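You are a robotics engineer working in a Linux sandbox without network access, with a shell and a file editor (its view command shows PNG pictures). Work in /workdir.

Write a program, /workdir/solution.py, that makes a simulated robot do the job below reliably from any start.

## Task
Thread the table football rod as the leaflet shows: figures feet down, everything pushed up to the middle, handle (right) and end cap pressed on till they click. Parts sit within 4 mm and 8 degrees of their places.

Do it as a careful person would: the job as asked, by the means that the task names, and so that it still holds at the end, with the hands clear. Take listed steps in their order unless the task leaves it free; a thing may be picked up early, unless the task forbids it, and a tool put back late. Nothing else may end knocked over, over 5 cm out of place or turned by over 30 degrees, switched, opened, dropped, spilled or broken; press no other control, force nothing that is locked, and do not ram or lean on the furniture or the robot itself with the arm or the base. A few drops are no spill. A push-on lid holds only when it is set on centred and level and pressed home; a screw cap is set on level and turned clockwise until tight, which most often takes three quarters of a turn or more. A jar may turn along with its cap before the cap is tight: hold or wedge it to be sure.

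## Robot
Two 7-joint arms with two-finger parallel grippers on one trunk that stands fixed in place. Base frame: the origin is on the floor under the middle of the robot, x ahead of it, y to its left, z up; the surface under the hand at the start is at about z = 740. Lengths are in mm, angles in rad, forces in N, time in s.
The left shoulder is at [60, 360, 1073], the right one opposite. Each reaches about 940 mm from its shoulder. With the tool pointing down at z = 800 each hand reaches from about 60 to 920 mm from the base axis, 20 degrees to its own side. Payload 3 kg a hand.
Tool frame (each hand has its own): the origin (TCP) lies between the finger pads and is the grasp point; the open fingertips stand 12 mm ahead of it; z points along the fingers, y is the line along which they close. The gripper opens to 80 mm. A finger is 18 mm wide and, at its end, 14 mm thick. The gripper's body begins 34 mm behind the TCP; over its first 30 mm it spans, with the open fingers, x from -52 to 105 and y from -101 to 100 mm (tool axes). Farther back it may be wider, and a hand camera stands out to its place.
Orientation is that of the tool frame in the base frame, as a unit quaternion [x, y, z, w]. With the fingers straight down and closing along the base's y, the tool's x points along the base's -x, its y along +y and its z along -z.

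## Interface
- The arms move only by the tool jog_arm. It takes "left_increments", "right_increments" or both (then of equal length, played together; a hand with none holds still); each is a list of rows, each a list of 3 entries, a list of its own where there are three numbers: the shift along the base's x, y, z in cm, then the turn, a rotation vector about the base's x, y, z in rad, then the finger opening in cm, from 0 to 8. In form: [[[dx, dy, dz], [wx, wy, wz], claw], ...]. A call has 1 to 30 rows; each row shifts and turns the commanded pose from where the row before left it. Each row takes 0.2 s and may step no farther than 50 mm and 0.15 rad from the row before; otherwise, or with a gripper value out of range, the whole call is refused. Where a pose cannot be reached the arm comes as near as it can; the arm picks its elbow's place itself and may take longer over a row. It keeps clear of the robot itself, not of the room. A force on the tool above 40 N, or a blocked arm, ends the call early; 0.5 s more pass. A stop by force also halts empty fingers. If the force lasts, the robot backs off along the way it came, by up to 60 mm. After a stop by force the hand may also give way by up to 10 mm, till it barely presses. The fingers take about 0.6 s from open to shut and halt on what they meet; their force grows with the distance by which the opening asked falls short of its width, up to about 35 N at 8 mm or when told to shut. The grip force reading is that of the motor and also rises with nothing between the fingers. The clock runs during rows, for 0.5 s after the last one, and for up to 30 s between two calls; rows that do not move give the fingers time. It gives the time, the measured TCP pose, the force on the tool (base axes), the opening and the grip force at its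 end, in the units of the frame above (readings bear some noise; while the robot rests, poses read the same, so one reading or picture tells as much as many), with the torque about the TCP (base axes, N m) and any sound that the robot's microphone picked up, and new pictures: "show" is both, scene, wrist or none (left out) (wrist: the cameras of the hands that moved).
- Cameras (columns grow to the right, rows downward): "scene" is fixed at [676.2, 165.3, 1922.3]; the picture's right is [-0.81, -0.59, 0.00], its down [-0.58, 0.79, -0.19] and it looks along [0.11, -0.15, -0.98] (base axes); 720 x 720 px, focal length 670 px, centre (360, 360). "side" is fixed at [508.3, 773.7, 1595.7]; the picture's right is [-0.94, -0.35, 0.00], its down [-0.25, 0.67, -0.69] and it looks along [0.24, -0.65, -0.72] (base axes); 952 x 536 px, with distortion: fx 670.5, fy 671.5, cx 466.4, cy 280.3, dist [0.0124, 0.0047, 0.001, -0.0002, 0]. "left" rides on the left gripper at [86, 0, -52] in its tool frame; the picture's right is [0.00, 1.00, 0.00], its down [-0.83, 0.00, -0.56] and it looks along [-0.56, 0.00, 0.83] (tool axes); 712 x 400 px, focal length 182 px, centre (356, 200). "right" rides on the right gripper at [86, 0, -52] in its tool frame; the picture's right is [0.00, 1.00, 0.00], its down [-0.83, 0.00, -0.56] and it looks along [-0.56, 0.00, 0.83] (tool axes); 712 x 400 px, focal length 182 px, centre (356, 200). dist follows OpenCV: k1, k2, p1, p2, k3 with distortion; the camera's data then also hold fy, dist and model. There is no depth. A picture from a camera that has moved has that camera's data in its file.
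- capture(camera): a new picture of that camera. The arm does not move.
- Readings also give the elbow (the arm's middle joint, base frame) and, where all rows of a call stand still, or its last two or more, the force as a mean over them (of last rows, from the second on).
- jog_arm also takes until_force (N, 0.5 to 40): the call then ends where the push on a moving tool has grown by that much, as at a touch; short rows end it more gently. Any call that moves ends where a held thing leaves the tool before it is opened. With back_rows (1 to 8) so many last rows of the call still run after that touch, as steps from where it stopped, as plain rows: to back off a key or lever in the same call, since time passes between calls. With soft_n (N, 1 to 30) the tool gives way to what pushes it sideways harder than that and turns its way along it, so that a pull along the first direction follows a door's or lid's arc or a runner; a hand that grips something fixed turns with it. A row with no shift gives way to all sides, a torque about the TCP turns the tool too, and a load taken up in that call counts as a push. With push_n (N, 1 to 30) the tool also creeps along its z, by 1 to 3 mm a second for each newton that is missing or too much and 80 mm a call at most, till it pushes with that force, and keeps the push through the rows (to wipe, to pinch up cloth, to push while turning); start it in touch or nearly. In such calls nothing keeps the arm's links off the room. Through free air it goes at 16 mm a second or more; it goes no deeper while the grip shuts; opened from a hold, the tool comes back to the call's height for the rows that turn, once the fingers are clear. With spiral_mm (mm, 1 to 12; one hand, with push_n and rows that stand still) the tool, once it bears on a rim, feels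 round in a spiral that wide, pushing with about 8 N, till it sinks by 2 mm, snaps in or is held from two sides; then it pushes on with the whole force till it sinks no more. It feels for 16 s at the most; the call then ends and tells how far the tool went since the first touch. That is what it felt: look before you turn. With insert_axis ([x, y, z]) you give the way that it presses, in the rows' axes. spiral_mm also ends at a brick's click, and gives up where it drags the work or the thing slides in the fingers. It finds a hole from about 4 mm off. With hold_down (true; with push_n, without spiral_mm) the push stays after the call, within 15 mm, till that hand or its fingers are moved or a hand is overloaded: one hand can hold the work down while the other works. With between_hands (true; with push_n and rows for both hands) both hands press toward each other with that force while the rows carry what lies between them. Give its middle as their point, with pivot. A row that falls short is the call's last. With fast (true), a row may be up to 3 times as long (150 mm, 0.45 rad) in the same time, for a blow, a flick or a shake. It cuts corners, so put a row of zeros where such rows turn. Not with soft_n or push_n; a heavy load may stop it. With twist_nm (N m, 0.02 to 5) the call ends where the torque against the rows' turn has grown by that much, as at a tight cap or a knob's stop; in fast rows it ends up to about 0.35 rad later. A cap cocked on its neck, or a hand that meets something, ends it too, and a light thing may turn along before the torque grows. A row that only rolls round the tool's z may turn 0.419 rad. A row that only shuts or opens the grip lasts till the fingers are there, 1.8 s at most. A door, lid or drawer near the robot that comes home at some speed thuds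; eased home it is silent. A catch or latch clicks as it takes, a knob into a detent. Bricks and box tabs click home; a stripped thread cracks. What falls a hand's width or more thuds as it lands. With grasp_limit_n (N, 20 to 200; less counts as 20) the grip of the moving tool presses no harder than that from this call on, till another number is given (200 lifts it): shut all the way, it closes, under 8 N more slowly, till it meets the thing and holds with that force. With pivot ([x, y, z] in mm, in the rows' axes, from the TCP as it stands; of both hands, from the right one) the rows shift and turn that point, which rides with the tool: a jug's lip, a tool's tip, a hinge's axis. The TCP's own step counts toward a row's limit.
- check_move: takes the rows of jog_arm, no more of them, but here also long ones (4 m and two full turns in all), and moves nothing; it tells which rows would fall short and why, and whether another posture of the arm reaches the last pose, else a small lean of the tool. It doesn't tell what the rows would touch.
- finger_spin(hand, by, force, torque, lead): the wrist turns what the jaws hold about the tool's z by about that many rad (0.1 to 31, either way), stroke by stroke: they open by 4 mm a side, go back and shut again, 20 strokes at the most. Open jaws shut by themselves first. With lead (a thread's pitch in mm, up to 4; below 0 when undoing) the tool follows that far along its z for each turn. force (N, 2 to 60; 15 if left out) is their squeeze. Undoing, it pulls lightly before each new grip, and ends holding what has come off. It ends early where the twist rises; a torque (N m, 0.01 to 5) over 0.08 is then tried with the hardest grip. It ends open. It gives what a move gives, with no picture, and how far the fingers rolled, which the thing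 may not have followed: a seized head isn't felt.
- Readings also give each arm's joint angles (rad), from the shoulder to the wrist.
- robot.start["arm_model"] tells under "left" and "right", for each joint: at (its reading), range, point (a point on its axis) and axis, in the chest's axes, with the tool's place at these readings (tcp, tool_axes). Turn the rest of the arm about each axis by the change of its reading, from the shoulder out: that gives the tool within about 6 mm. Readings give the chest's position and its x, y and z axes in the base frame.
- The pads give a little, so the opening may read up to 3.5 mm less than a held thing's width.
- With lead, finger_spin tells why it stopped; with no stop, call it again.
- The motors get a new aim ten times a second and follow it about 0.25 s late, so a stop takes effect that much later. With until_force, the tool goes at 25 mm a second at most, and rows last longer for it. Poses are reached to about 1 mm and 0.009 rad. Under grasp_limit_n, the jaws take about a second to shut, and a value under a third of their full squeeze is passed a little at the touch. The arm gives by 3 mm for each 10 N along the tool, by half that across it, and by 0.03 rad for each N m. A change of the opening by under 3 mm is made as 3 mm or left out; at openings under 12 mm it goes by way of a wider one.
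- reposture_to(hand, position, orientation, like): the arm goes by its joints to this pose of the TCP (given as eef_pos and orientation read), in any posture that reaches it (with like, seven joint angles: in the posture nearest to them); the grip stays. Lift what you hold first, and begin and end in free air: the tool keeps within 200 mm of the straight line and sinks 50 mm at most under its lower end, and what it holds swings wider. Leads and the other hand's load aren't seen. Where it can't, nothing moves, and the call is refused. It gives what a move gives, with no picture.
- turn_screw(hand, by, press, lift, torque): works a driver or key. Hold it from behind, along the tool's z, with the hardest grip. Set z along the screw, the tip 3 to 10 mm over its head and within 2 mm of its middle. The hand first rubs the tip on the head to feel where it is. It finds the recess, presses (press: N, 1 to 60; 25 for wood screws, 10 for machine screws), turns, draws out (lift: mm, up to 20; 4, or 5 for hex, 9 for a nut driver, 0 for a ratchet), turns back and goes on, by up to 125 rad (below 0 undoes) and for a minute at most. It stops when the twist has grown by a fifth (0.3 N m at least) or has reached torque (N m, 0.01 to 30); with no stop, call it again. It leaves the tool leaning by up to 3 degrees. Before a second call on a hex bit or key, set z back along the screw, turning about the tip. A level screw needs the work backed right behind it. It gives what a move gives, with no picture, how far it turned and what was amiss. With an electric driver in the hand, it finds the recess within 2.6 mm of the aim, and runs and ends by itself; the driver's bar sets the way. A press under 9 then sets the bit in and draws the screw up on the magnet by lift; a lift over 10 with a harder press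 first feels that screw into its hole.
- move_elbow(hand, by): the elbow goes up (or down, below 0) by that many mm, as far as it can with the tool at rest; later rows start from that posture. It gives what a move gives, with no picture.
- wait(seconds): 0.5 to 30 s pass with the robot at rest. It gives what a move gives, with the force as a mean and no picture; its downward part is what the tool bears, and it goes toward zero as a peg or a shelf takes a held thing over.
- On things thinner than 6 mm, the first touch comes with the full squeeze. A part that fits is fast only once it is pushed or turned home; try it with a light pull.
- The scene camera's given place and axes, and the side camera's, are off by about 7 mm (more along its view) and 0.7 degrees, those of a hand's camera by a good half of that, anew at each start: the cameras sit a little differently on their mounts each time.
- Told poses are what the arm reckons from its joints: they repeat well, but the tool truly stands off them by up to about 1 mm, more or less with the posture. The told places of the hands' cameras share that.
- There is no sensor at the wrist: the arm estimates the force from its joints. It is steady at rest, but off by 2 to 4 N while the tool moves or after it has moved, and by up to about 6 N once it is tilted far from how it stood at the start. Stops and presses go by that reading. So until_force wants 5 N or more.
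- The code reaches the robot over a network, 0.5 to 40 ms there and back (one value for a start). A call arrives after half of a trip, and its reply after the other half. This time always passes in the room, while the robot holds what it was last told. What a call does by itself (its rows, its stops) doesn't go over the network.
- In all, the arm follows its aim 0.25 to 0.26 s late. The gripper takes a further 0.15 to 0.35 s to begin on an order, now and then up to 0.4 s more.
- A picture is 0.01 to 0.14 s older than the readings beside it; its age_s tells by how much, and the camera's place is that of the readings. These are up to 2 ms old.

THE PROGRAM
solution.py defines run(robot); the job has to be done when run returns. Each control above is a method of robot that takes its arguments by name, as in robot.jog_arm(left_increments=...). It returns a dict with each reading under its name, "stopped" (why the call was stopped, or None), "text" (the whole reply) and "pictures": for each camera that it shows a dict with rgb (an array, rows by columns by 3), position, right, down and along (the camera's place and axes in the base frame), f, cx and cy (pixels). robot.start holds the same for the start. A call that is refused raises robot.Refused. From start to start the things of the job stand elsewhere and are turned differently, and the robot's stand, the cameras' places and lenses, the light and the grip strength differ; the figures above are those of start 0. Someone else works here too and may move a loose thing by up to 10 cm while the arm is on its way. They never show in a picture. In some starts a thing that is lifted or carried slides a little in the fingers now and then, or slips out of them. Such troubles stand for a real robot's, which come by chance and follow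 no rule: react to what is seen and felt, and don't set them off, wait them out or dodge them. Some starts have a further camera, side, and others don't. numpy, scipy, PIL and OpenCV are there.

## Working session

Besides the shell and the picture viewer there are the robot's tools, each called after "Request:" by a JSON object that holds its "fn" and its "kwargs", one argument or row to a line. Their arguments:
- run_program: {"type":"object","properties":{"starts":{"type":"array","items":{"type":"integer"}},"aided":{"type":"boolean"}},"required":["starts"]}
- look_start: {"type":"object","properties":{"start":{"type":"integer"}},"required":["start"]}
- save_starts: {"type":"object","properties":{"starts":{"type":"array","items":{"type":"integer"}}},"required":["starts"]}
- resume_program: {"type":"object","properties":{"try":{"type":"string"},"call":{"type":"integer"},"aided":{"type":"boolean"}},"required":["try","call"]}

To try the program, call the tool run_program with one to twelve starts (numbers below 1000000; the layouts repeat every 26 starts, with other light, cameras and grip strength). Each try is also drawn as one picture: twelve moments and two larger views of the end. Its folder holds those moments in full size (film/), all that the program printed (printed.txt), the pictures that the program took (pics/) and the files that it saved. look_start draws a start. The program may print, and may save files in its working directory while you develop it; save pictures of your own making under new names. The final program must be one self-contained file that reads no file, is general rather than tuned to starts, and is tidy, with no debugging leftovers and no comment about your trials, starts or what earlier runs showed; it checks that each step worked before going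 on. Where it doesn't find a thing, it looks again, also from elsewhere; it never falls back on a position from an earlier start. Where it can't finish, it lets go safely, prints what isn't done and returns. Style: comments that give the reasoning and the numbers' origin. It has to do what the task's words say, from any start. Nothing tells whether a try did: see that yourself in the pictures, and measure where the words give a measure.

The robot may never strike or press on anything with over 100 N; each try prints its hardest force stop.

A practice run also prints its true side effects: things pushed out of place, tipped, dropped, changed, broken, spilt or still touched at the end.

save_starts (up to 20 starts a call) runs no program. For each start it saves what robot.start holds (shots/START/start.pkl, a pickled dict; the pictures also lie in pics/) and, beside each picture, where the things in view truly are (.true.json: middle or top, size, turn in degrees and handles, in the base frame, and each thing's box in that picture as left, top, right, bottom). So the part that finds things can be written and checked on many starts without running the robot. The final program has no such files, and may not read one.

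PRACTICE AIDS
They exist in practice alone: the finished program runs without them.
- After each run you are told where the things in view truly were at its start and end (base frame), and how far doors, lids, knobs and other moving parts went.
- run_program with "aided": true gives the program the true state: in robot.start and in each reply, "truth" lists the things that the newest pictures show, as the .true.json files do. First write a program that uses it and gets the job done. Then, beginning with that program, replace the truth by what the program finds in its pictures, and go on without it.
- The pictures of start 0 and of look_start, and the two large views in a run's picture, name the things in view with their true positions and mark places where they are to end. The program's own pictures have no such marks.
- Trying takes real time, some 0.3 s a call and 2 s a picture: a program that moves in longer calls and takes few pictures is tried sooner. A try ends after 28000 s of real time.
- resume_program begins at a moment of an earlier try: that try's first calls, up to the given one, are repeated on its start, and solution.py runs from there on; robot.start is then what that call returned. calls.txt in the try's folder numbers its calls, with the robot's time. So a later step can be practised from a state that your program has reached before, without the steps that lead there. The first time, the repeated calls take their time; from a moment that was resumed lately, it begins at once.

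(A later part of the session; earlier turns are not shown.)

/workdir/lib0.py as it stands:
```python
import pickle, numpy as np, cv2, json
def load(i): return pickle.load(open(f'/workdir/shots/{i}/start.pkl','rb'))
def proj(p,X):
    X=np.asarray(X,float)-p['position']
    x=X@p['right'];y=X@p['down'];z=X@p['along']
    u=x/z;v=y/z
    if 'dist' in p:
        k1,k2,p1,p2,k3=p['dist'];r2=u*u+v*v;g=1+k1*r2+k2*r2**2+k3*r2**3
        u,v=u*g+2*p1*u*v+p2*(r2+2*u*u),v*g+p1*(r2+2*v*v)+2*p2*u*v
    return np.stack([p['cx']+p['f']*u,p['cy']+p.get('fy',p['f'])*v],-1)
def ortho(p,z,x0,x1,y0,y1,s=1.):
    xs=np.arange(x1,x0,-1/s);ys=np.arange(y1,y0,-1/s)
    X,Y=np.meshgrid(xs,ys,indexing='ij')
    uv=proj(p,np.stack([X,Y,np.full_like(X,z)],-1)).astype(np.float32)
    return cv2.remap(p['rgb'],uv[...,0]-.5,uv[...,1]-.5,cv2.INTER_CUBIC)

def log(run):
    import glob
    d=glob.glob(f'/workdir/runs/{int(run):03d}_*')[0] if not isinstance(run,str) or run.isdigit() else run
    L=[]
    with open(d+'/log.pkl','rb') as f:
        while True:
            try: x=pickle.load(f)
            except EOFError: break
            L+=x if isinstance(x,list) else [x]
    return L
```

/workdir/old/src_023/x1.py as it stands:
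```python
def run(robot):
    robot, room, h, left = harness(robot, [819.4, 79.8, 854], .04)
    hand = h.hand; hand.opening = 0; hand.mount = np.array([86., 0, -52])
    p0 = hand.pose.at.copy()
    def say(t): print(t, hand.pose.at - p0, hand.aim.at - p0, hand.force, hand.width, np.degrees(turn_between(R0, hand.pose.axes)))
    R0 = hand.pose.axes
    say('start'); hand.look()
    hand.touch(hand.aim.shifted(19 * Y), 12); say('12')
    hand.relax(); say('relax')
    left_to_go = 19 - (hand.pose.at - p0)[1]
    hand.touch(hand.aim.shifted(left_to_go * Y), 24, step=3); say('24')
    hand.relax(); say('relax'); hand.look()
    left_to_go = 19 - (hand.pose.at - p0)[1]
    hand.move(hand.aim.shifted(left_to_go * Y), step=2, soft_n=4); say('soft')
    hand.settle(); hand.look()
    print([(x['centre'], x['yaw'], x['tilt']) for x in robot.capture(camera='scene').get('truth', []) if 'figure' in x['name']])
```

```bash
cd /workdir; sed -n 401,800p src/p5_job.py; cat src/dev.py src/dev_inject.py src/dev_skip.py
```

```text
            if abs(in_hand.axes[1, 0]) < .5 or kind is FIGURE:      # no pad covers the bore
                options += [(grip.cost + cost, grip, axes) for cost, axes in seatings(kind, in_hand, self.outward)]
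        known = {}
        for _, grip, seating in sorted(options, key=lambda option: option[0]):
            if id(grip) not in known:
                known[id(grip)] = fitted(grip, points, own)
            grip = known[id(grip)]
            if grip:
                stage = self.first_stage(kind, grip.tool.inverse().times(grip.part), seating)
                if (all(clearance(tool, hand_boxes(grip.opening), points) > 0 for tool in stage)
                        and all(map(self.in_reach, [*stage, grip.tool]))):
                    return grip, seating
        return None

    def plan(self, part):
        """How to take a loose part: (grip, seating, None), or (grip, None, a better place for it)."""
        direct = self.threading_grip(part, part.pose)
        if direct:
            return (*direct, None)
        points, own = self.room.obstacles(without=part), part.pose.place(part.cloud)
        options = (fitted(grip, points, own) for grip in sorted(grips(part.kind, part.pose), key=lambda g: g.cost))
        options = list(islice((grip for grip in options if grip and self.in_reach(grip.tool)), 5))
        moving = options and self.way_to_move(part, part.pose, options)
        if not moving:
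            raise Stuck(f'the {part.kind.name} lies where the hand cannot take it')
        return moving[0], None, moving[1]

    def way_to_move(self, part, pose, options):
        """One of the grips, and a place that it gets the part to and from where that can be threaded."""
        points = self.room.obstacles(without=part)
        for place in islice(self.better_places(part, pose), 60):
            for grip in options:
                tool = place.times(grip.part.inverse()).times(grip.tool)
                if (all(clearance(tool.back(way), hand_boxes(grip.opening), points) > 0 for way in (0, 25, HOVER))
                        and self.in_reach(tool)):
                    if self.threading_grip(part, place):
                        return grip, place
                    break
        return None

    def better_places(self, part, pose):
        """Level poses for a part that lies much like this: its cradle, then free spots on the table."""
        kind, cradle = part.kind, self.board.times(part.cradle)
        ups = pose.axes.T if kind is FIGURE else [pose.axes[:, 0], unit(np.cross(pose.axes[:, 0], np.cross(UP, pose.axes[:, 0]) + 1e-9))]
        up = max([*ups, *np.negative(ups)], key=lambda axis: axis[2])
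        axes = turn_onto(up, UP) @ pose.axes
        facing = upright(min(axes.T[[0, 2]], key=lambda axis: abs(axis[2])))
        if abs(axes[2, 0]) < .5 and (kind is not FIGURE or axes[2, 2] > .5):
            for degrees in 0, 180:
                yield Pose(cradle.at, turn(UP, degrees) @ cradle.axes @ upright(axes[:, 0]).T @ axes)
        points = self.room.obstacles(without=part)
        height = TABLE - (np.vstack(kind.shape) @ axes[2]).min()
        spots = self.rod.place(grid(np.arange(-40, 561, 30), self.outward * np.arange(70, 220, 30), [0]))
        for spot in sorted(spots, key=lambda spot: np.linalg.norm(spot - pose.at) - .5 * self.off_rod(spot)):
            for degrees in range(0, 360, 45):
                place = Pose(spot, turn(UP, degrees) @ facing.T @ axes).at_height(height)
                own = place.place(np.vstack(kind.shape))
                near = points[np.linalg.norm(points - place.at, axis=1) < 120]
                if self.room.on_table(own, 35).all() and (cdist(own, near) > 25).all():
                    yield place

    def take(self, part, grip):
        """Look at the part from just behind the grip, correct that, and close on the part."""
        hand, kind = self.hand, part.kind
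        self.travel(grip.tool.back(HOVER), grip.opening)
        view = hand.look()
        if part.state == 'cradle':
            pose = fit_resting([view], kind, part.pose, (2, 2, 0))
        else:
            pose = fit_resting([view, *part.views], kind, part.pose, (2, 2, 4 * (kind is FIGURE or abs(part.pose.axes[2, 0]) < .98)))
        self.note('locate', part, part.pose.local(pose.at), degrees_between(pose.axes, part.pose.axes), view.outline(kind.shape, pose))
        if np.linalg.norm(pose.at - part.pose.at) > 8 or not looks_right(view, kind, pose):
            raise Trouble(f'the {kind.name} is not where it was')
        change = pose.times(part.pose.inverse())
        tool = change.times(grip.tool)
        grip = grip._replace(tool=tool.at_height(max(tool.at[2], grip.tool.at[2])), part=change.times(grip.part))
        part.pose = pose
        hand.move(grip.tool.back(30), step=20)
        if hand.touch(grip.tool, 8):
            if hand.pose.at[2] > grip.tool.at[2] + 4:
                raise Trouble(f'the fingers met something over the {kind.name}')
            hand.move(hand.pose.shifted(.5 * UP))
        self.close(part, grip)

    def close(self, part, grip):
        hand = self.hand
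        self.grip = grip
        # The full squeeze would flatten the rubber bumper's bore.
        hand.grip(0, grasp_limit_n=20 if part.kind is BUMPER else 200)
        self.note('closed', part, hand.width, grip.width)
        if not -5 < hand.width - grip.width < 2.5:
            raise Trouble(f'the fingers missed the {part.kind.name}')
        # The pads have brought the part to their middle and into line with them.
        self.held = part
        planned = grip.tool.inverse().times(grip.part)
        self.in_hand = planned.shifted(-grip.tool.local(hand.pose.at) * [1, 0, 1])
        if part.state != 'rod':
            part.state = 'held'
        hand.relax()

    def put_down(self, place):
        hand, part = self.hand, self.held
        tool = place.times(self.in_hand.inverse())
        self.travel(tool.back(40))
        hand.touch(tool.shifted(-2 * UP), 6)
        self.let_go()
        part.state, part.pose, part.views = 'lost', place, []

    def let_go(self):
        hand = self.hand
        hand.relax()
        if self.grip:
            hand.grip(max(self.grip.opening, hand.width + 8))
        self.held = self.grip = None
        hand.move(hand.aim.back(HOVER), step=25, rest=1)
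        hand.settle()

    # ------------------------------------------------------------ on the rod

    def carrying(self, distance):
        """The tool's pose that has the held part on the rod's axis at this distance."""
        return self.on_rod(self.held.kind, distance, self.seating).times(self.in_hand.inverse())

    def lean_for(self, part, in_hand):
        """A seating for the usual grip. Near the rod's middle the hand must lean towards the robot."""
        for lean in (0,) if part.kind is FIGURE else (0, 20, 35):
            seating = turn(X, -self.outward * lean)
            if self.hand.reaches(*[self.on_rod(part.kind, distance, seating).times(in_hand.inverse())
                                   for distance in (ROD_HALF, part.seat - 30)]):
                return seating
        return SAME

    def check_figure(self):
        """A figure is heavy and long enough to slide or turn between the pads: look how it sits."""
        hand = self.hand
        view, before = hand.look(), hand.pose.times(self.in_hand)
        pose = fit_held_figure(view, hand.pose, before)
        self.note('held', before.local(pose.at), degrees_between(pose.axes, before.axes), hand.width)
        moved = np.linalg.norm(pose.at - before.at) > 5 or degrees_between(pose.axes, before.axes) > 5
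        if moved and looks_right(view, FIGURE, pose):
            self.in_hand = hand.pose.inverse().times(pose)
            hand.move(hand.aim.shifted(15 * self.rod.axes[:, 0]))
            hand.move(self.carrying(ROD_HALF + 20), step=15, rest=1)
            hand.settle()
            return True
        return False

    def thread(self, part):
        """Bring the part on to the rod's tip, feeling round for the bore if it does not go.

        Returns whether it still sits in the fingers as it was taken.
        """
        hand, kind = self.hand, part.kind
        self.carry(self.carrying(ROD_HALF + GAP))
        moved = kind is FIGURE and self.check_figure()
        depth = min(20, DEPTH.get(kind.name, 30) - 10)
        # The rod has to part the squeezed rubber, which takes more force.
        force = 25 if kind is BUMPER else 12
        hand.clicked = False
        # The chamfers catch about 2.5 mm. A part slides between the pads, mostly downward.
        along, pads = self.rod.axes[:, 0], hand.aim.axes[:, 1]
        upward = UP if abs(pads @ along) > .7 else unit(np.cross(along, pads))
        upward = upward * np.sign(upward[2] + 1e-6)
        for lift, aside in [(z, 0) for z in (0, 3, -3, 6, -6, 9)] + list(grid((0, 4, -4), (3.5, -3.5))):
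            shift = lift * upward + aside * np.cross(along, upward)
            if lift or aside:
                hand.move(self.carrying(ROD_HALF + 5).shifted(shift), step=8)
            hand.touch(self.carrying(ROD_HALF - depth).shifted(shift), force, step=5)
            got = (self.carrying(ROD_HALF).at - hand.pose.at) @ self.rod.axes[:, 0]
            self.note('thread', part, lift, aside, got, hand.force)
            if got > 7:
                break
            hand.move(self.carrying(ROD_HALF + 5).shifted(shift), step=8)
        else:
            hand.move(self.carrying(ROD_HALF + 20))
            raise Trouble(f'the {kind.name} does not go on the rod')
        # The rod now tells where the part sits in the fingers.
        hand.relax()
        self.note('in hand', self.in_hand.at, hand.pose.local(self.on_rod(kind, ROD_HALF - got).at))
        self.in_hand = Pose(hand.pose.local(self.on_rod(kind, ROD_HALF - got).at), self.in_hand.axes)
        return not moved and got > depth - 3

    def bring(self, part):
        """Get a part from the board or the table on to the rod, or else to a better place."""
        hand, usual = self.hand, part.state == 'cradle'
        if usual:
            grip, place = self.usual_grip(part), None
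            self.seating = self.lean_for(part, grip.tool.inverse().times(grip.part))
        else:
            grip, self.seating, place = self.plan(part)
            self.note('plan', part, 'tool', grip.tool, grip.width, grip.opening, 'seating', self.seating is not None and Pose(0, self.seating), 'place', place)
        self.take(part, grip)
        if not usual:
            hand.move(hand.aim.shifted(4 * UP), hand.aim.shifted(4 * UP).back(30), step=10)
        if place:
            self.put_down(place)
        elif self.thread(part) and usual:
            self.set_on_rod(part, self.held_distance())
        else:
            self.leave_on_tip(part)

    def leave_on_tip(self, part):
        """This grip would foul the rod farther on: slide the part just far enough to take it anew."""
        hand = self.hand
        # A part that is askew in the fingers binds, till the hand gives way and the rod has turned it.
        for _ in range(3):
            with suppress(Jolt):
                hand.move(self.first_stage(part.kind, self.in_hand, self.seating)[1], step=2, rest=1, soft_n=5)
            hand.settle()
            distance = self.held_distance()
            self.in_hand = Pose(hand.pose.local(self.on_rod(part.kind, distance).at), self.in_hand.axes)
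            self.note('tip', part, distance - self.first_distance(part.kind), hand.force)
            if distance < self.first_distance(part.kind) + 8:
                self.set_on_rod(part, distance)
                self.let_go()
                part.state = 'lost'
                return
        hand.move(self.carrying(ROD_HALF + 20), step=4, soft_n=5)
        hand.settle()
        raise Trouble(f'the {part.kind.name} binds on the rod')

    def held_distance(self):
        return self.rod.local(self.hand.pose.place(self.in_hand.at))[0] - self.held.kind.length / 2

    def take_on_rod(self, part):
        hand, kind = self.hand, part.kind
        in_hand = Pose(np.array([-kind.hold, 0, PAD_MIDDLE]), FLIP)
        self.seating = self.lean_for(part, in_hand)
        pose = self.on_rod(kind, self.distance(part), self.seating)
        grip = Grip(pose.times(in_hand.inverse()), pose, kind.width, kind.width + 16, 0)
        self.travel(grip.tool.back(HOVER), grip.opening)
        if hand.touch(grip.tool, 8) and hand.pose.at[2] > grip.tool.at[2] + 3:
            raise Trouble(f'the fingers met something over the {kind.name}')
        self.close(part, grip)
        self.in_hand = Pose(hand.pose.local(pose.at), FLIP)

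    def goal(self, part):
        """Where the hand leaves a part on the rod.

        The next part pushes a figure the last stretch, over which it swings into hanging plumb.
        This also spares the arm the reach to the middle with the hand upright.
        """
        return max(part.seat + 35, 200) if part.kind is FIGURE else part.seat

    def push_home(self, part):
        """Slide the held part inward until it rests on the one before it."""
        hand, goal = self.hand, self.goal(part)
        if part.kind is FIGURE:
            hand.move(self.carrying(min(goal, self.held_distance())), step=10)
            return
        if self.held_distance() > goal + 10:
            hand.move(self.carrying(goal + 10), step=10)
        for force in 8, 16:
            hand.touch(self.carrying(goal - 6), force)
            if self.held_distance() < goal + 2.5:
                break
        self.note('home', part, self.held_distance() - goal)

    def press_on(self, part):
        """Press the handle or cap on until it clicks.

        The arm gives 1.6 N a mm, so its aim goes up to 24 mm beyond, for just under 40 N.
        """
        hand = self.hand
        hand.touch(self.carrying(part.seat), 12)
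        for beyond in 0, 5, 10, 14, 17, 20, 22, 24:
            if hand.clicked:
                return
            hand.move(self.carrying(part.seat - beyond), step=2.5, rest=1)
            self.note('press', part, beyond, self.held_distance() - part.seat, hand.force, hand.clicked)

    def finish(self, part):
        """Take a part that is on the rod to its place, let go, and look whether it is there."""
        if not self.held:
            self.take_on_rod(part)
        closed = part.kind.name in DEPTH
        (self.press_on if closed else self.push_home)(part)
        felt = self.held_distance()
        self.set_on_rod(part, felt)
        self.let_go()
        if not self.see_on_rod(part, felt):
            raise Trouble(f'the {part.kind.name} is not on the rod')
        # Touch is good to 1 mm and the picture to 2.5; a figure's place is not final yet.
        errors = np.array([felt, self.distance(part)]) - self.goal(part)
        if (errors < ((15, 15) if part.kind is FIGURE else (2.5, 4.5))).all() and (self.hand.clicked or not closed):
            part.state = 'home'

    def break_off(self, part):
        """After a failed step: get the hand empty and clear, and count the part as lost."""
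        hand = self.hand
        if self.held:
            part.pose = hand.pose.times(self.in_hand)
        if part.state == 'held' and hand.width > self.grip.width / 2:
            grip = self.grip._replace(part=self.grip.tool.times(self.in_hand))
            moving = self.way_to_move(part, self.grip.part, [grip])
            part.state = 'lost'     # if putting it down fails as well, the fingers just open
            self.put_down(moving[1] if moving else self.grip.part)
        else:
            self.let_go()
        part.state = 'lost'

    def fit(self, part):
        steps = {'lost': self.search, 'cradle': self.bring, 'loose': self.bring, 'rod': self.finish}
        failed = False
        for _ in range(40):
            if part.state == 'home':
                return
            try:
                (self.break_off if failed else steps[part.state])(part)
                failed = False
            except Stuck:
                raise
            except Trouble as trouble:
                self.note('TROUBLE', part, repr(trouble)[:70])
                failed = True
        raise Stuck(f'the {part.kind.name} would not go to its place')

    def set_plumb(self, part):
        """Friction can keep a figure a few degrees askew. Pads that close on its head right it."""
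        hand = self.hand
        for _ in range(3):
            view = self.overview(*self.rod.place([part.seat + 60, self.outward * 90, 0])[:2], 200)

            def score(change):
                pose = self.on_rod(FIGURE, part.seat + change[0], turn(X, change[1]))
                total, area = view.cover(FIGURE.shape, pose, 'red')
                return view.outline(FIGURE.shape, pose) + .3 * total / area

            change, top = climb(score, (1.5, 4), max(grid([0], np.arange(-30, 31, 3)), key=score))
            self.note('plumb', change, top)
            if abs(change[1]) < 3:
                return
            head = self.on_rod(FIGURE, part.seat).place((HEAD + 3) * UP)
            tools = [Pose(head, downward(self.rod.axes[:, 0], pitch)).back(PAD_MIDDLE) for pitch in (0, 12, 24, 34)]
            tool = next((tool for tool in tools if self.in_reach(tool.back(40)) and self.in_reach(tool)), tools[-1])
            self.travel(tool.back(40), 50)
            if not hand.touch(tool, 8):
                hand.grip(0, grasp_limit_n=20)
                self.note('head', hand.width, hand.force, tool)
                hand.grip(40)
            hand.move(tool.back(HOVER))
        raise Trouble('a figure hangs askew')

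    def work(self):
        self.find_dish(self.survey_board())
        self.draw_board_out()
        self.feel_rod()
        for part in self.parts:
            self.fit(part)
        for part in self.parts:
            if part.kind is FIGURE:
                self.set_plumb(part)


def run(robot):
    room = Room()
    right, left = Half(robot, room, 'right', -1, HANDLE), Half(robot, room, 'left', 1, CAP)
    left.park()
    right.survey_room()
    for half in right, left:
        try:
            half.work()
        except Trouble as trouble:
            print(f'The {half.hand.side} half is not done: {trouble}.')
            half.let_go()
        half.put_board_back()
        half.park()


# ======== development logging
import pickle, sys, traceback
np.set_printoptions(precision=1, suppress=True, linewidth=200)
_T = {'t': 0, 'n': 0, 'truth': None}
def _f(x):
    if isinstance(x, Part): return x.kind.name
    if isinstance(x, Pose): return f'{x.at} x{np.round(x.axes[:,0]*100).astype(int)} z{np.round(x.axes[:,2]*100).astype(int)}'
    if isinstance(x, (float, np.floating)): return f'{x:.2f}'
    return str(x)
def _out(*a):
    with open('notes.txt', 'a') as f: print(f"[{_T['n']} {_T['t']:.0f}]", *map(_f, a), file=f)
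Half.note = lambda s, *w: _out(s.hand.side[0], *w)
_look = Hand.look
def _look2(s):
    v = _look(s)
    tag = sys._getframe(1).f_code.co_name
    if tag in ('overview',): tag = sys._getframe(2).f_code.co_name
    _T['k'] = _T.get('k', -1) + 1
    with open('log.pkl', 'ab') as f:
        pickle.dump(dict(tag=tag, pic=_T['pic'], p=s.pose.at, R=s.pose.axes, w=s.width, hand=s.side, part=_T.get('part') and _T['part'].kind.name, solids=[x.astype(np.float32) for x in _T['half'].room.solids()] if _T.get('half') else None, boards=[h.board and tuple(h.board) for h in _T['half'].room.halves] if _T.get('half') else None, truth=_T['truth'], pos=v.position, cast=np.median(s.casts, axis=0), n=_T['n']), f)
    _out('  pic', _T['k'], tag)
    if tag == 'look_down_on' and _T['truth'] and _T.get('part'):
        nm = _T['part'].kind.name
        _out('  TRUTH', [(x['centre'], x['yaw'], x['tilt']) for x in _T['truth'] if nm in x['name'] and np.linalg.norm(np.array(x['centre'][:2]) - v.position[:2]) < 140])
    return v
Hand.look = _look2
class _Spy:
    def __init__(s, r): s.r = r; s.start = r.start; s.Refused = r.Refused
    def __getattr__(s, name):
        def call(**k):
            o = _T['hook'](s.r, k) if name == 'jog_arm' and _T.get('hook') else getattr(s.r, name)(**k)
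            _T['n'] += 1; _T['t'] = o.get('time', _T['t'])
            if name == 'capture': _T['pic'] = o['pictures'][k['camera']]; _T['truth'] = o.get('truth')
            st = o.get('stopped')
            if st and 'as much as was asked' not in st or 'heard' in o: _out('  !!', sys._getframe(2).f_code.co_name, sys._getframe(3).f_code.co_name, st and st[:70], o.get('heard'))
            return o
        return call
def _wrap(name):
    f = getattr(Half, name)
    def g(s, *a, **k):
        try: r = f(s, *a, **k)
        except Trouble as e:
            _out('  TROUBLE in', name, repr(e)[:120]); raise
        _out(s.hand.side[0], name, 'rod', s.rod and s.rod.at, s.rod and np.degrees(np.arctan2(s.rod.axes[0,0], abs(s.rod.axes[1,0]))), 'board', s.board and s.board.at[:2], s.board and np.degrees(np.arctan2(s.board.axes[0,0], abs(s.board.axes[1,0]))))
        return r
    setattr(Half, name, g)
for _n in ('survey_room', 'survey_board', 'feel_rod'): _wrap(_n)
_fit0 = Half.fit
def _fit1(s, part):
    _T['part'] = part; _T['half'] = s
    _fit0(s, part)
Half.fit = _fit1
_run = run
def run(robot):
    _run(_Spy(robot))
# ---- development only: let go of a carried part at a random moment, to practise finding it again
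_P, _T0, _T1 = .5, .5, 5.
_close = Half.close
def _close2(s, part, grip):
    first = not hasattr(part, 'tried'); part.tried = True
    _close(s, part, grip)
    if 'rng' not in _T: _T['rng'] = np.random.default_rng(int(abs(s.hand.mount.sum()) * 1000))
    _T['hook'] = None
    if first and _T['rng'].random() < _P:
        left = [int(_T['rng'].uniform(_T0, _T1) / .2)]
        def hook(r, k):
            key = s.hand.side + '_increments'
            if not s.held or key not in k or k[key][0][2] > 0: _T['hook'] = None; return r.jog_arm(**k)
            rows = k[key]
            if left[0] >= len(rows):
                left[0] -= len(rows) + 2; left[0] = max(left[0], 0); return r.jog_arm(**k)
            _T['hook'] = None; n = left[0]
            rows = rows[:n] + [[a, b, min(8, (s.hand.width + 8) / 10)] for a, b, c in (rows[n:] + [[[0, 0, 0], [0, 0, 0], 0]] * 3)[:3]]
            o = dict(r.jog_arm(**{**k, key: rows[:30]}))
            _out('  DROP', part, 'row', n, o[s.hand.side + '_eef_pos'])
            o[s.hand.side + '_gripper_width'] = 0.; o['stopped'] = 'the held thing left the tool'
            return o
        _T['hook'] = hook
Half.close = _close2
_fit = Half.fit
def _fit2(s, part):
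    try: _fit(s, part)
    except Trouble as e:
        _out('  SKIP', part, repr(e)[:100]); print('SKIP', s.hand.side, part.kind.name, e); s.let_go()
        s.overview(720, 80 + s.outward * 330, 260)
        _out('  TRUTH', [(x['centre'], x['yaw'], x['tilt']) for x in _T['truth'] or [] if part.kind.name in x['name']])
        if part.state != 'loose': part.pose = None
        for q in s.parts[s.parts.index(part) + 1:-1]: q.seat -= part.kind.length
        s.skipped = getattr(s, 'skipped', []) + [part]
Half.fit = _fit2
_sor = Half.set_on_rod
def _sor2(s, part, *a):
    allp = s.parts; s.parts = [p for p in allp if p not in getattr(s, 'skipped', [])]
    try: _sor(s, part, *a)
    finally: s.parts = allp
Half.set_on_rod = _sor2
_plumb = Half.set_plumb
Half.set_plumb = lambda s, part: None if part in getattr(s, 'skipped', []) else _plumb(s, part)
```

```bash
cd /workdir; cp -r src old/src_028; cat dev/ed.py dev/show.sh dev/mock.py; grep -c "did not get there" runs/028_*/notes.txt | grep -v ':0'; grep -h "closed figure" runs/02*/notes.txt | awk '{print $(NF-1), $NF}' | sort | uniq -c | sort -k3,3 -k2,2n | head -40
```

```text
def sub(path, old, new, count=1):
    s = open(path).read()
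    assert s.count(old) >= 1, (path, old[:60])
    assert count != 1 or s.count(old) == 1, ('many', old[:60])
    open(path, 'w').write(s.replace(old, new))
def between(path, a, b, new):
    s = open(path).read(); i = s.index(a); j = s.index(b, i) if b else len(s)
    open(path, 'w').write(s[:i] + new + s[j:])
P1, P2, P3, P4, P5 = ['/workdir/src/' + n for n in ('p1_shapes.py', 'p2_vision.py', 'p3_hand.py', 'p4_grips.py', 'p5_job.py')]
show () 
{ 
    echo "== $1";
    awk -v a=$2 -v b=$3 '{n=substr($1,2)+0} n>=a && n<=b' runs/028_start$1/notes.txt | grep -v "survey_board rod\| pic \|sighting\|!!" | awk '/TRUTH/{if($0 ~ /\[\]/) next; t=$0; sub(/.*TRUTH/,"",t); if(t==last) next; last=t} {print}' | sed 's/ \+/ /g; s/np.True_/T/g; s/np.False_/F/g; s/^\[\([0-9]*\) [0-9]*\] [rl]/\1/; s/\.0\([],]\)/\1/g' | cut -c1-${4:-140} | head -${5:-12}
}
import sys,time;sys.path.insert(0,'/workdir')
import kin,pickle,numpy as np
np.set_printoptions(precision=1,suppress=True,linewidth=220)
for f in('p1_shapes','p2_vision','p3_hand','p4_grips','p5_job'): exec(open(f'/workdir/src/{f}.py').read())
class Rb: start=kin.d
_c={}
def reaches(s,*way):
    s.calls=getattr(s,'calls',0)+1
    q=None;prev=s.aim
    for p in way:
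        key=(s.side,tuple(np.round(p.at)),tuple(np.round(p.axes.ravel(),2)))
        if key not in _c:
            n=int(degrees_between(prev.axes,p.axes)/50)+1
            for k in range(1,n+1):
                m=prev.towards(p,k/n); q,e,a=kin.ik(s.side,m.at,m.axes,q)
            _c[key]=(q,e<1.5 and a<.01)
        q,ok=_c[key];prev=p
        if not ok: return False
    return True
Hand.reaches=reaches
def world():
    room=Room();R,L=Half(Rb,room,'right',-1,HANDLE),Half(Rb,room,'left',1,CAP)
    room.rod=Pose(np.array([820,80,854.5]),upright(Y));room.stand=room.rod.at_height(TABLE)
    for h,y in (R,-130),(L,360):
        h.rod=Pose(room.rod.at,upright(h.outward*Y));h.set_board(Pose(np.array([646,y,748.]),h.rod.axes))
    room.dish=Pose(np.array([690,-420,740.]),SAME)
    return room,R,L
def upto(h,k):
    for i,p in enumerate(h.parts):
        p.state='cradle';p.pose=h.board.times(p.cradle)
        if i<k: p.state='home';p.pose=h.on_rod(p.kind,p.seat)
if __name__=='__main__':
    room,R,L=world();rng=np.random.default_rng(int(sys.argv[1]))
    for n in range(int(sys.argv[2])):
        h=(R,L)[n%2];k=rng.integers(9);upto(R,9);upto(L,0);upto(h,k);part=h.parts[k];ways=resting_poses(part.kind)
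        while 1:
            m=rng.integers(len(ways))
            if part.kind is FIGURE and m==0 or part.kind is WASHER and m==0: continue
            p=h.rod.place([rng.uniform(200,540),h.outward*rng.uniform(-50,220),0]);yaw=rng.uniform(-180,180) if rng.random()<.5 else rng.normal(90,10)
            pose=Pose(p,turn(UP,yaw)@ways[m].axes).at_height(room.support(p)+ways[m].at[2])
            if cdist(pose.place(part.cloud),(lambda P:P[(np.linalg.norm(P-pose.at,axis=1)<120)&(abs(P[:,2]-748)>.1)])(room.obstacles(part))).min(initial=99)>3 and len({room.support(c) for c in pose.place(part.cloud)})==1: break
        part.state='loose';part.pose=pose;t=time.time();h.hand.calls=0
        try:
            g,s,pl=h.plan(part);r=f'head {heading(g.tool.axes):.0f} pitch {np.degrees(np.arcsin(-g.tool.axes[2,0])):.0f} w {g.width} op {g.opening:.0f} dz {g.tool.at[2]-pose.at[2]:.1f} '+(f'place {pl.at}' if pl else f'direct {(h.first_stage(part.kind,g.tool.inverse().times(g.part),s)[0].axes[:,2])}')
        except Stuck: r='STUCK'
        print(h.hand.side[0],k,part.kind.name,'mode',m,'at',h.rod.local(pose.at)[:2]*[1,h.outward],f'yaw {yaw:.0f}',r,f'{time.time()-t:.1f}s {h.hand.calls}',flush=True)
runs/028_start214/notes.txt:1
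runs/028_start216/notes.txt:6
runs/028_start219/notes.txt:15
runs/028_start220/notes.txt:18
runs/028_start224/notes.txt:1
      1 17.30 17
      1 20.20 22
      1 21.10 22
      1 23.20 22
      1 23.30 22
      1 23.40 22
      3 23.50 22
      1 24.00 22
      1 24.10 22
      3 24.00 26
      2 24.10 26
      1 25.10 26
      5 25.20 26
     12 25.30 26
      9 25.40 26
     31 25.50 26
     23 25.60 26
      2 25.70 26
      5 25.80 26
     10 25.90 26
      9 26.00 26
      1 26.10 26
      1 26.30 26
      1 26.40 26
      1 26.90 26
      1 27.00 26
```

```bash
cd /workdir; cat dev/t5.py dev/t7.py dev/mkset.py; sed -n 1,40p kin.py
```

```text
import sys,time,glob;sys.path.insert(0,'/workdir');sys.path.insert(0,'/workdir/dev')
from mock import *; from lib0 import log; from mont import mont
KINDS={k.name:k for k in (FIGURE,TUBE,WASHER,SPRING,BUMPER,BEARING,HANDLE,CAP)}
def view_of(x,hide=True):
    v=View(x['pic'],x['pos'],x['cast'])
    if hide: v.hide([Pose(x['p'],x['R']).place(box(*zip(lo,hi))) for lo,hi in hand_boxes(x['w'])[3:]]+[s.astype(float) for s in x['solids']])
    return v
def room_of(x):
    room,R,L=world()
    for h,b in zip((R,L),x['boards']): h.board=b and Pose(*b)
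    return room
def crop(v,rgb,kind,pose,r=55,s=2,draw=True):
    c=np.clip(v.project(pose.place(middle_of(kind))).astype(int),r,v.size-r);o=c-r
    im=cv2.resize(rgb[o[1]:o[1]+2*r,o[0]:o[0]+2*r],None,fx=s,fy=s,interpolation=cv2.INTER_CUBIC)
    for so in edges(v,kind,pose) if draw else []:
        cv2.polylines(im,[cv2.convexHull(((v.project(pose.place(so))-o)*s).astype(np.int32))],True,(0,255,255),1)
    return im
if __name__=='__main__':
    L=log('runs/023_start205');ims=[]
    for idx in (8,9),(14,15),(12,),(19,):
        vs=[view_of(L[i]) if i not in(9,15) else view_of(L[i],False) for i in idx];room=room_of(L[idx[0]]);t=time.time()
        S=sightings(vs[0],FIGURE,room,resting_poses(FIGURE));t1=time.time()-t
        p,top=fit_loose(vs,FIGURE,S[0][1]);print(idx,S[0][0],p.place(middle_of(FIGURE)),p.axes[:,0]*100,p.axes[:,2]*100,round(top,2),round(t1,1),round(time.time()-t,1))
        ims+=[crop(v,L[i]['pic']['rgb'],FIGURE,p,80) for v,i in zip(vs,idx)]
    mont(ims,['']*9,3,'/workdir/v/a.png')
import sys;sys.path.insert(0,'/workdir/dev');sys.path.insert(0,'/workdir')
from t6 import *
from multiprocessing import Pool
def one(e):
    t=truth_of(e);k=KINDS[e['part']]
    if not t and k.name not in DEPTH: return None
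    room=room_of(e['close'][0]);vs=[view_of(x) for x in e['close']];ways=resting_poses(k)
    aim=np.array(t['centre']) if t else level(vs[0].position)+750*UP
    S=[ps for s,ps in sightings(vs[0],k,room,ways) if np.linalg.norm(ps[0].place(middle_of(k))-aim)<60]
    name=f"{e['run'][-3:]}/{e['i']} {k.name}"
    if not S: return (name,'NOSIGHT',t and t['centre']) if t else None
    p,top=fit_loose(vs,k,S[0]);ok=[int(looks_right(v,k,p)) for v in vs]
    err=p.place(middle_of(k))-t['centre'] if t else np.zeros(3)
    if not t: ang=0;tl=0
    elif k is FIGURE: ang=abs(np.degrees(np.arccos(np.clip(p.axes[2,2],-1,1)))-t['tilt']);tl=t['tilt']
    else: ang=abs(np.degrees(np.arcsin(min(1,abs(p.axes[2,0]))))-min(t['tilt'],180-t['tilt']));tl=t['tilt']
    return name,err,round(ang),tl,round(top,2),ok,round(np.degrees(np.arcsin(min(1,abs(p.axes[2,0]))))),[crop(v,x['pic']['rgb'],k,p,60 if k.length<50 and k is not FIGURE else 90,1.5 if k.length<50 and k is not FIGURE else 1) for v,x in zip(vs,e['close'])]
if __name__=='__main__':
    cv2.setNumThreads(1)
    E=[e for e in episodes() if len(sys.argv)<2 or e['part'] in sys.argv[1:]]
    R=[r for r in Pool(2).map(one,E,1) if r];pickle.dump(R,open('/workdir/v/t7.pkl','wb'));ims=[];tags=[]
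    good=[r for r in R if len(r)>3]
    for r in R:
        if len(r)==3: print(*r);continue
        if np.linalg.norm(r[1])>4 or r[2]>8 or np.mean(r[5])<.5:
            print(*r[:7]);ims+=(r[7]*3)[:3];tags+=[r[0],'','']
    print(len(R),'median err',np.median([np.linalg.norm(r[1]) for r in good]),np.median([r[2] for r in good]))
    if ims: mont(ims[:54],tags,9,'/workdir/v/a.png')
# cut the search episodes out of the logs: lists of (wide picture, close pictures)
import sys,glob,pickle;sys.path.insert(0,'/workdir')
from lib0 import log
import numpy as np
for run in sorted(glob.glob(f'/workdir/runs/{sys.argv[1]}*')):
    L=log(run);out=[];seen=[]
    for i,x in enumerate(L):
        if x['tag']=='look_down_on' and L[i-1]['tag']!='look_down_on':
            grp=[y for y in L[i:i+3] if y['tag']=='look_down_on']
            if len(grp)<3 or np.linalg.norm(grp[1]['pos']-grp[2]['pos'])>230: grp=grp[:1]
            key=(x['part'],x['hand'],x['pos'])
            if sum(k[0]==key[0] and k[1]==key[1] and np.linalg.norm(k[2]-key[2])<40 for k in seen)>=1: continue
            seen.append(key);out.append(dict(run=run[-12:],i=i,wide=L[i-1],close=grp,part=x['part'],hand=x['hand']))
    pickle.dump(out,open(f'/workdir/v/set_{run[-12:]}.pkl','wb'));print(run[-3:],len(out),end='; ')
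import numpy as np, pickle
from scipy.spatial.transform import Rotation as Rot
from scipy.optimize import least_squares
d=pickle.load(open('/workdir/shots/0/start.pkl','rb'))
M=d['arm_model']; CH=np.array([0,0,1073.])
def fk(h,q,allp=False):
    m=M[h]; R=np.eye(3); t=np.zeros(3); pts=[];axs=[]
    for i in range(7):
        a=np.array(m['axis'][i]);a=a/np.linalg.norm(a);p=np.array(m['point'][i])
        pts.append(R@p+t+CH);axs.append(R@a)
        Ri=Rot.from_rotvec(a*(q[i]-m['at'][i])).as_matrix()
        t=R@(p-Ri@p)+t;R=R@Ri
    P=R@np.array(m['tcp'])+t+CH; Rt=R@np.array(m['tool_axes']).T
    return (P,Rt,np.array(pts),np.array(axs)) if allp else (P,Rt)
def ik(h,P,R,q0=None,w=0.02):
    m=M[h]; lo,hi=np.array(m['range']).T
    q0=np.array(m['at']) if q0 is None else np.clip(q0,lo+1e-3,hi-1e-3)
    def f(q):
        p,r=fk(h,q)
        return np.r_[p-P,200*Rot.from_matrix(r@R.T).as_rotvec(),w*(q-q0)*10]
    s=least_squares(f,q0,bounds=(lo,hi))
    return s.x,np.linalg.norm(s.fun[:3]),np.linalg.norm(s.fun[3:6])/200
def ori(xdir_deg,pitch=0,roll=0):
    """tool x along azimuth; pitch>0 swings fingers towards -tool x ; roll about tool x"""
    a=np.radians(xdir_deg); x=np.array([np.cos(a),np.sin(a),0]); z=np.array([0,0,-1.]); y=np.cross(z,x)
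    R=np.c_[x,y,z]
    return R@Rot.from_euler('X',roll,degrees=True).as_matrix()@Rot.from_euler('Y',-pitch,degrees=True).as_matrix()
```

```bash
cd /workdir; . dev/show.sh; for s in 216 219 220 214 224; do n=$(grep -m1 "did not get there" runs/028_start$s/notes.txt | sed 's/^\[\([0-9]*\).*/\1/'); show $s $((n-32)) $((n+2)) 200 40 | tail -7; done; head -c 1500 runs/028_start216/calls.txt
```

```text
== 216
726 close washer [537.1 203.1 753.7] x[74 1 67] z[-67 -1 74] 1.01 [F, F, F]
[731 1068] TRUTH [([820, 304, 854], -90, 0), ([937, 310, 756], -72, 178)]
739 close washer [921.6 322.7 812.9] x[-88 1 47] z[47 0 88] 2.19 [F, F, F]
741 TROUBLE washer Trouble('the arm did not get there')
== 219
1000 close bumper [730.1 638.2 741.7] x[96 11 24] z[-24 -6 97] 0.77 [F, F, F]
1023 close bumper [934.2 258.8 749. ] x[-53 85 0] z[ 0 0 100] 0.35 [F, F, F]
1025 TROUBLE bumper Trouble('the arm did not get there')
65 closed figure 26.40 26
70 held [-1.1 -0. 4.2] 9.25 26.40
74 thread figure 0 0 0.79 [-1.2 0.4 -1.3]
77 thread figure 3 0 20.50 [-0.4 -0.6 3. ]
78 in hand [7.5 0. 9.2] [ 2.7 -0.2 10.4]
79 tip figure -0.98 [-0.6 -0.9 -1.2]
84 TROUBLE figure Trouble('the arm did not get there')
== 214
[623 924] TRUTH [([775, 520, 792], -89, 0)]
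[626 929] TRUTH [([773, 582, 752], -89, 90)]
629 close figure [796.2 528.7 730.5] x[-24 -97 0] z[-97 24 9] 0.18 [F, F, F]
644 close figure [772.9 601.8 752. ] x[ 0 0 -100] z[ -2 100 0] 257805.78 [T, T, F]
653 plan figure tool [772.9 603.1 759.3] x[ 1 -85 53] z[ 1 -53 -85] 26 42.00 seating 0 x[-100 0 0] z[ 0 34 94] place None
654 TROUBLE figure Trouble('the arm did not get there')
== 224
[675 987] TRUTH [([603, 232, 759], -87, 10)]
675 close tube [575. 394.2 744. ] x[79 62 0] z[ 0 0 100] 0.03 [F, F, F]
686 close tube [733.3 677.3 743. ] x[ 9 100 0] z[ 0 0 100] 0.10 [F, F, F]
702 close tube [936.7 287.8 749.5] x[ -3 100 0] z[ 0 0 100] 0.05 [F, F, F]
704 TROUBLE tube Trouble('the arm did not get there')
1 2.0 s jog_arm
2 5.0 s jog_arm
3 5.0 s capture
4 8.1 s jog_arm
5 8.1 s capture
6 9.7 s jog_arm
7 9.8 s capture
8 12.2 s jog_arm
9 14.7 s jog_arm
10 15.8 s jog_arm
11 18.7 s jog_arm
12 20.2 s jog_arm
13 22.2 s jog_arm
14 22.2 s capture
15 26.4 s jog_arm
16 29.7 s jog_arm
17 33.4 s jog_arm
18 34.1 s jog_arm
19 35.7 s jog_arm
20 36.7 s jog_arm
21 38.7 s jog_arm
22 42.0 s jog_arm
23 45.5 s jog_arm
24 46.3 s jog_arm
25 47.8 s jog_arm
26 48.7 s jog_arm
27 50.3 s jog_arm
28 52.6 s jog_arm
29 53.6 s jog_arm
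30 54.5 s jog_arm
31 56.2 s jog_arm
32 58.4 s jog_arm
33 59.4 s jog_arm
34 60.3 s jog_arm
35 60.4 s check_move
36 63.9 s jog_arm
37 63.9 s capture
38 64.9 s jog_arm
39 67.0 s jog_arm
40 68.5 s jog_arm
41 69.3 s jog_arm
42 76.2 s jog_arm
43 76.2 s capture
44 78.5 s jog_arm
45 79.3 s jog_arm
46 83.4 s jog_arm
47 84.1 s jog_arm
48 85.5 s jog_arm
49 86.8 s jog_arm
50 86.8 s capture
51 87.1 s check_move
52 87.2 s check_move
53 90.1 s jog_arm
54 90.2 s capture
55 91.1 s jog_arm
56 93.2 s jog_arm
57 94.8 s jog_arm
58 95.5 s jog_arm
59 101.0 s jog_arm
60 102.2 s jog_arm
61 103.7 s jog_arm
62 105.0 s jog_arm
63 109.0 s jog_arm
64 109.0 s capture
65 109.3 s check_move
66 112.7 s jog_arm
67 112.7 s capture
68 112.9 s check_move
69 114.7 s jog_arm
70 114.7 s capture
71 114.8 s check_move
72 116.9 s jog_arm
73 116.9 s capture
74 117.8 s check_move
75 117.9 s check_move
76 117.9 s check_move
77 121.5 s jog_arm
78 121.5 s capture
79 122.3 s jog_arm
80 123.6 s jog_arm
81 127.4 s jog_arm
82 127.4
```

```bash
cd /workdir; grep -rh -m2 "short" runs/0[01]*/printed.txt runs/0*/notes.txt 2>/dev/null | cut -c1-420 | sort -u | head -8; cat src/x_head.py src/x1.py; python3 -c "
import pickle;d=pickle.load(open('shots/0/start.pkl','rb'));print([k for k in d]);print(d['arm_model']['left']['range'])"
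```

```text
{'stopped': None, 'text': 'right hand would fall short: row 1 (row 1: joint 7 at its end (1 is at the shoulder); short by 61.0 mm and 0.733 rad; another posture of the arm reaches the last pose)', 'right hand would fall short': 'row 1 (row 1: joint 7 at its end (1 is at the shoulder); short by 61.0 mm and 0.733 rad; another posture of the arm reaches the last pose)'}
{'stopped': None, 'text': 'right hand would fall short: row 2 (row 2: the arm is stretched; short by 57.0 mm and 0.0 rad; no clear posture reaches the last pose from here; it does with the tool turned by [0.0, -0.524, 0.0] rad about the base axes)', 'right hand would fall short': 'row 2 (row 2: the arm is stretched; short by 57.0 mm and 0.0 rad; no clear posture reaches the last pose from here; it does with the tool 
# ---- experiment harness (resumed tries)
def harness(robot, rod_at, rod_deg):
    robot = _Spy(robot)
    st = dict(robot.start); st['pictures'] = {}
    for s in 'left', 'right': st['pictures'].update(robot.capture(camera=s)['pictures'])
    robot.start = st
    room = Room()
    right, left = Half(robot, room, 'right', -1, HANDLE), Half(robot, room, 'left', 1, CAP)
    room.rod = Pose(np.array(rod_at, float), turn(UP, -rod_deg) @ upright(Y)); room.stand = room.rod.at_height(TABLE)
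    for half in room.halves: half.rod = Pose(room.rod.at, upright(half.outward * room.rod.axes[:, 0]))
    return robot, room, right, left
def run(robot):
    robot, room, h, left = harness(robot, [819.4, 79.8, 854], .04)
    hand = h.hand; hand.mount = np.array([86., 0, -52])
    def say(t):
        o = robot.wait(seconds=.5); print(t, hand.pose.at, np.round(hand.pose.axes[:, 0] * 100), np.round(hand.pose.axes[:, 2] * 100), np.round(o['right_joint angles'], 2).tolist(), np.round(o['right_elbow']))
    say('start')
    goal = h.over_rod(380, HOVER)
    way = h.route(goal)
    for p in way:
        print('  to', p.at, np.round(p.axes[:, 0] * 100), np.round(p.axes[:, 2] * 100), robot.check_move(**hand.rows([hand.aim, p]))['text'][:330])
        hand.move(p); say('  got')
['stopped', 'text', 'time', 'left_eef_pos', 'left_orientation', 'left_contact_force', 'left_wrist_torque', 'left_gripper_width', 'left_grip_force', 'left_joint angles', 'left_elbow', 'right_eef_pos', 'right_orientation', 'right_contact_force', 'right_wrist_torque', 'right_gripper_width', 'right_grip_force', 'right_joint angles', 'right_elbow', 'chest position', 'chest axes', 'pictures', 'arm_model']
[[-2.86234, 2.86234], [-1.72788, 1.72788], [-2.86234, 2.86234], [0.10472, 3.03687], [-2.86234, 2.86234], [-0.57596, 3.12414], [-3.64774, 2.07694]]
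```

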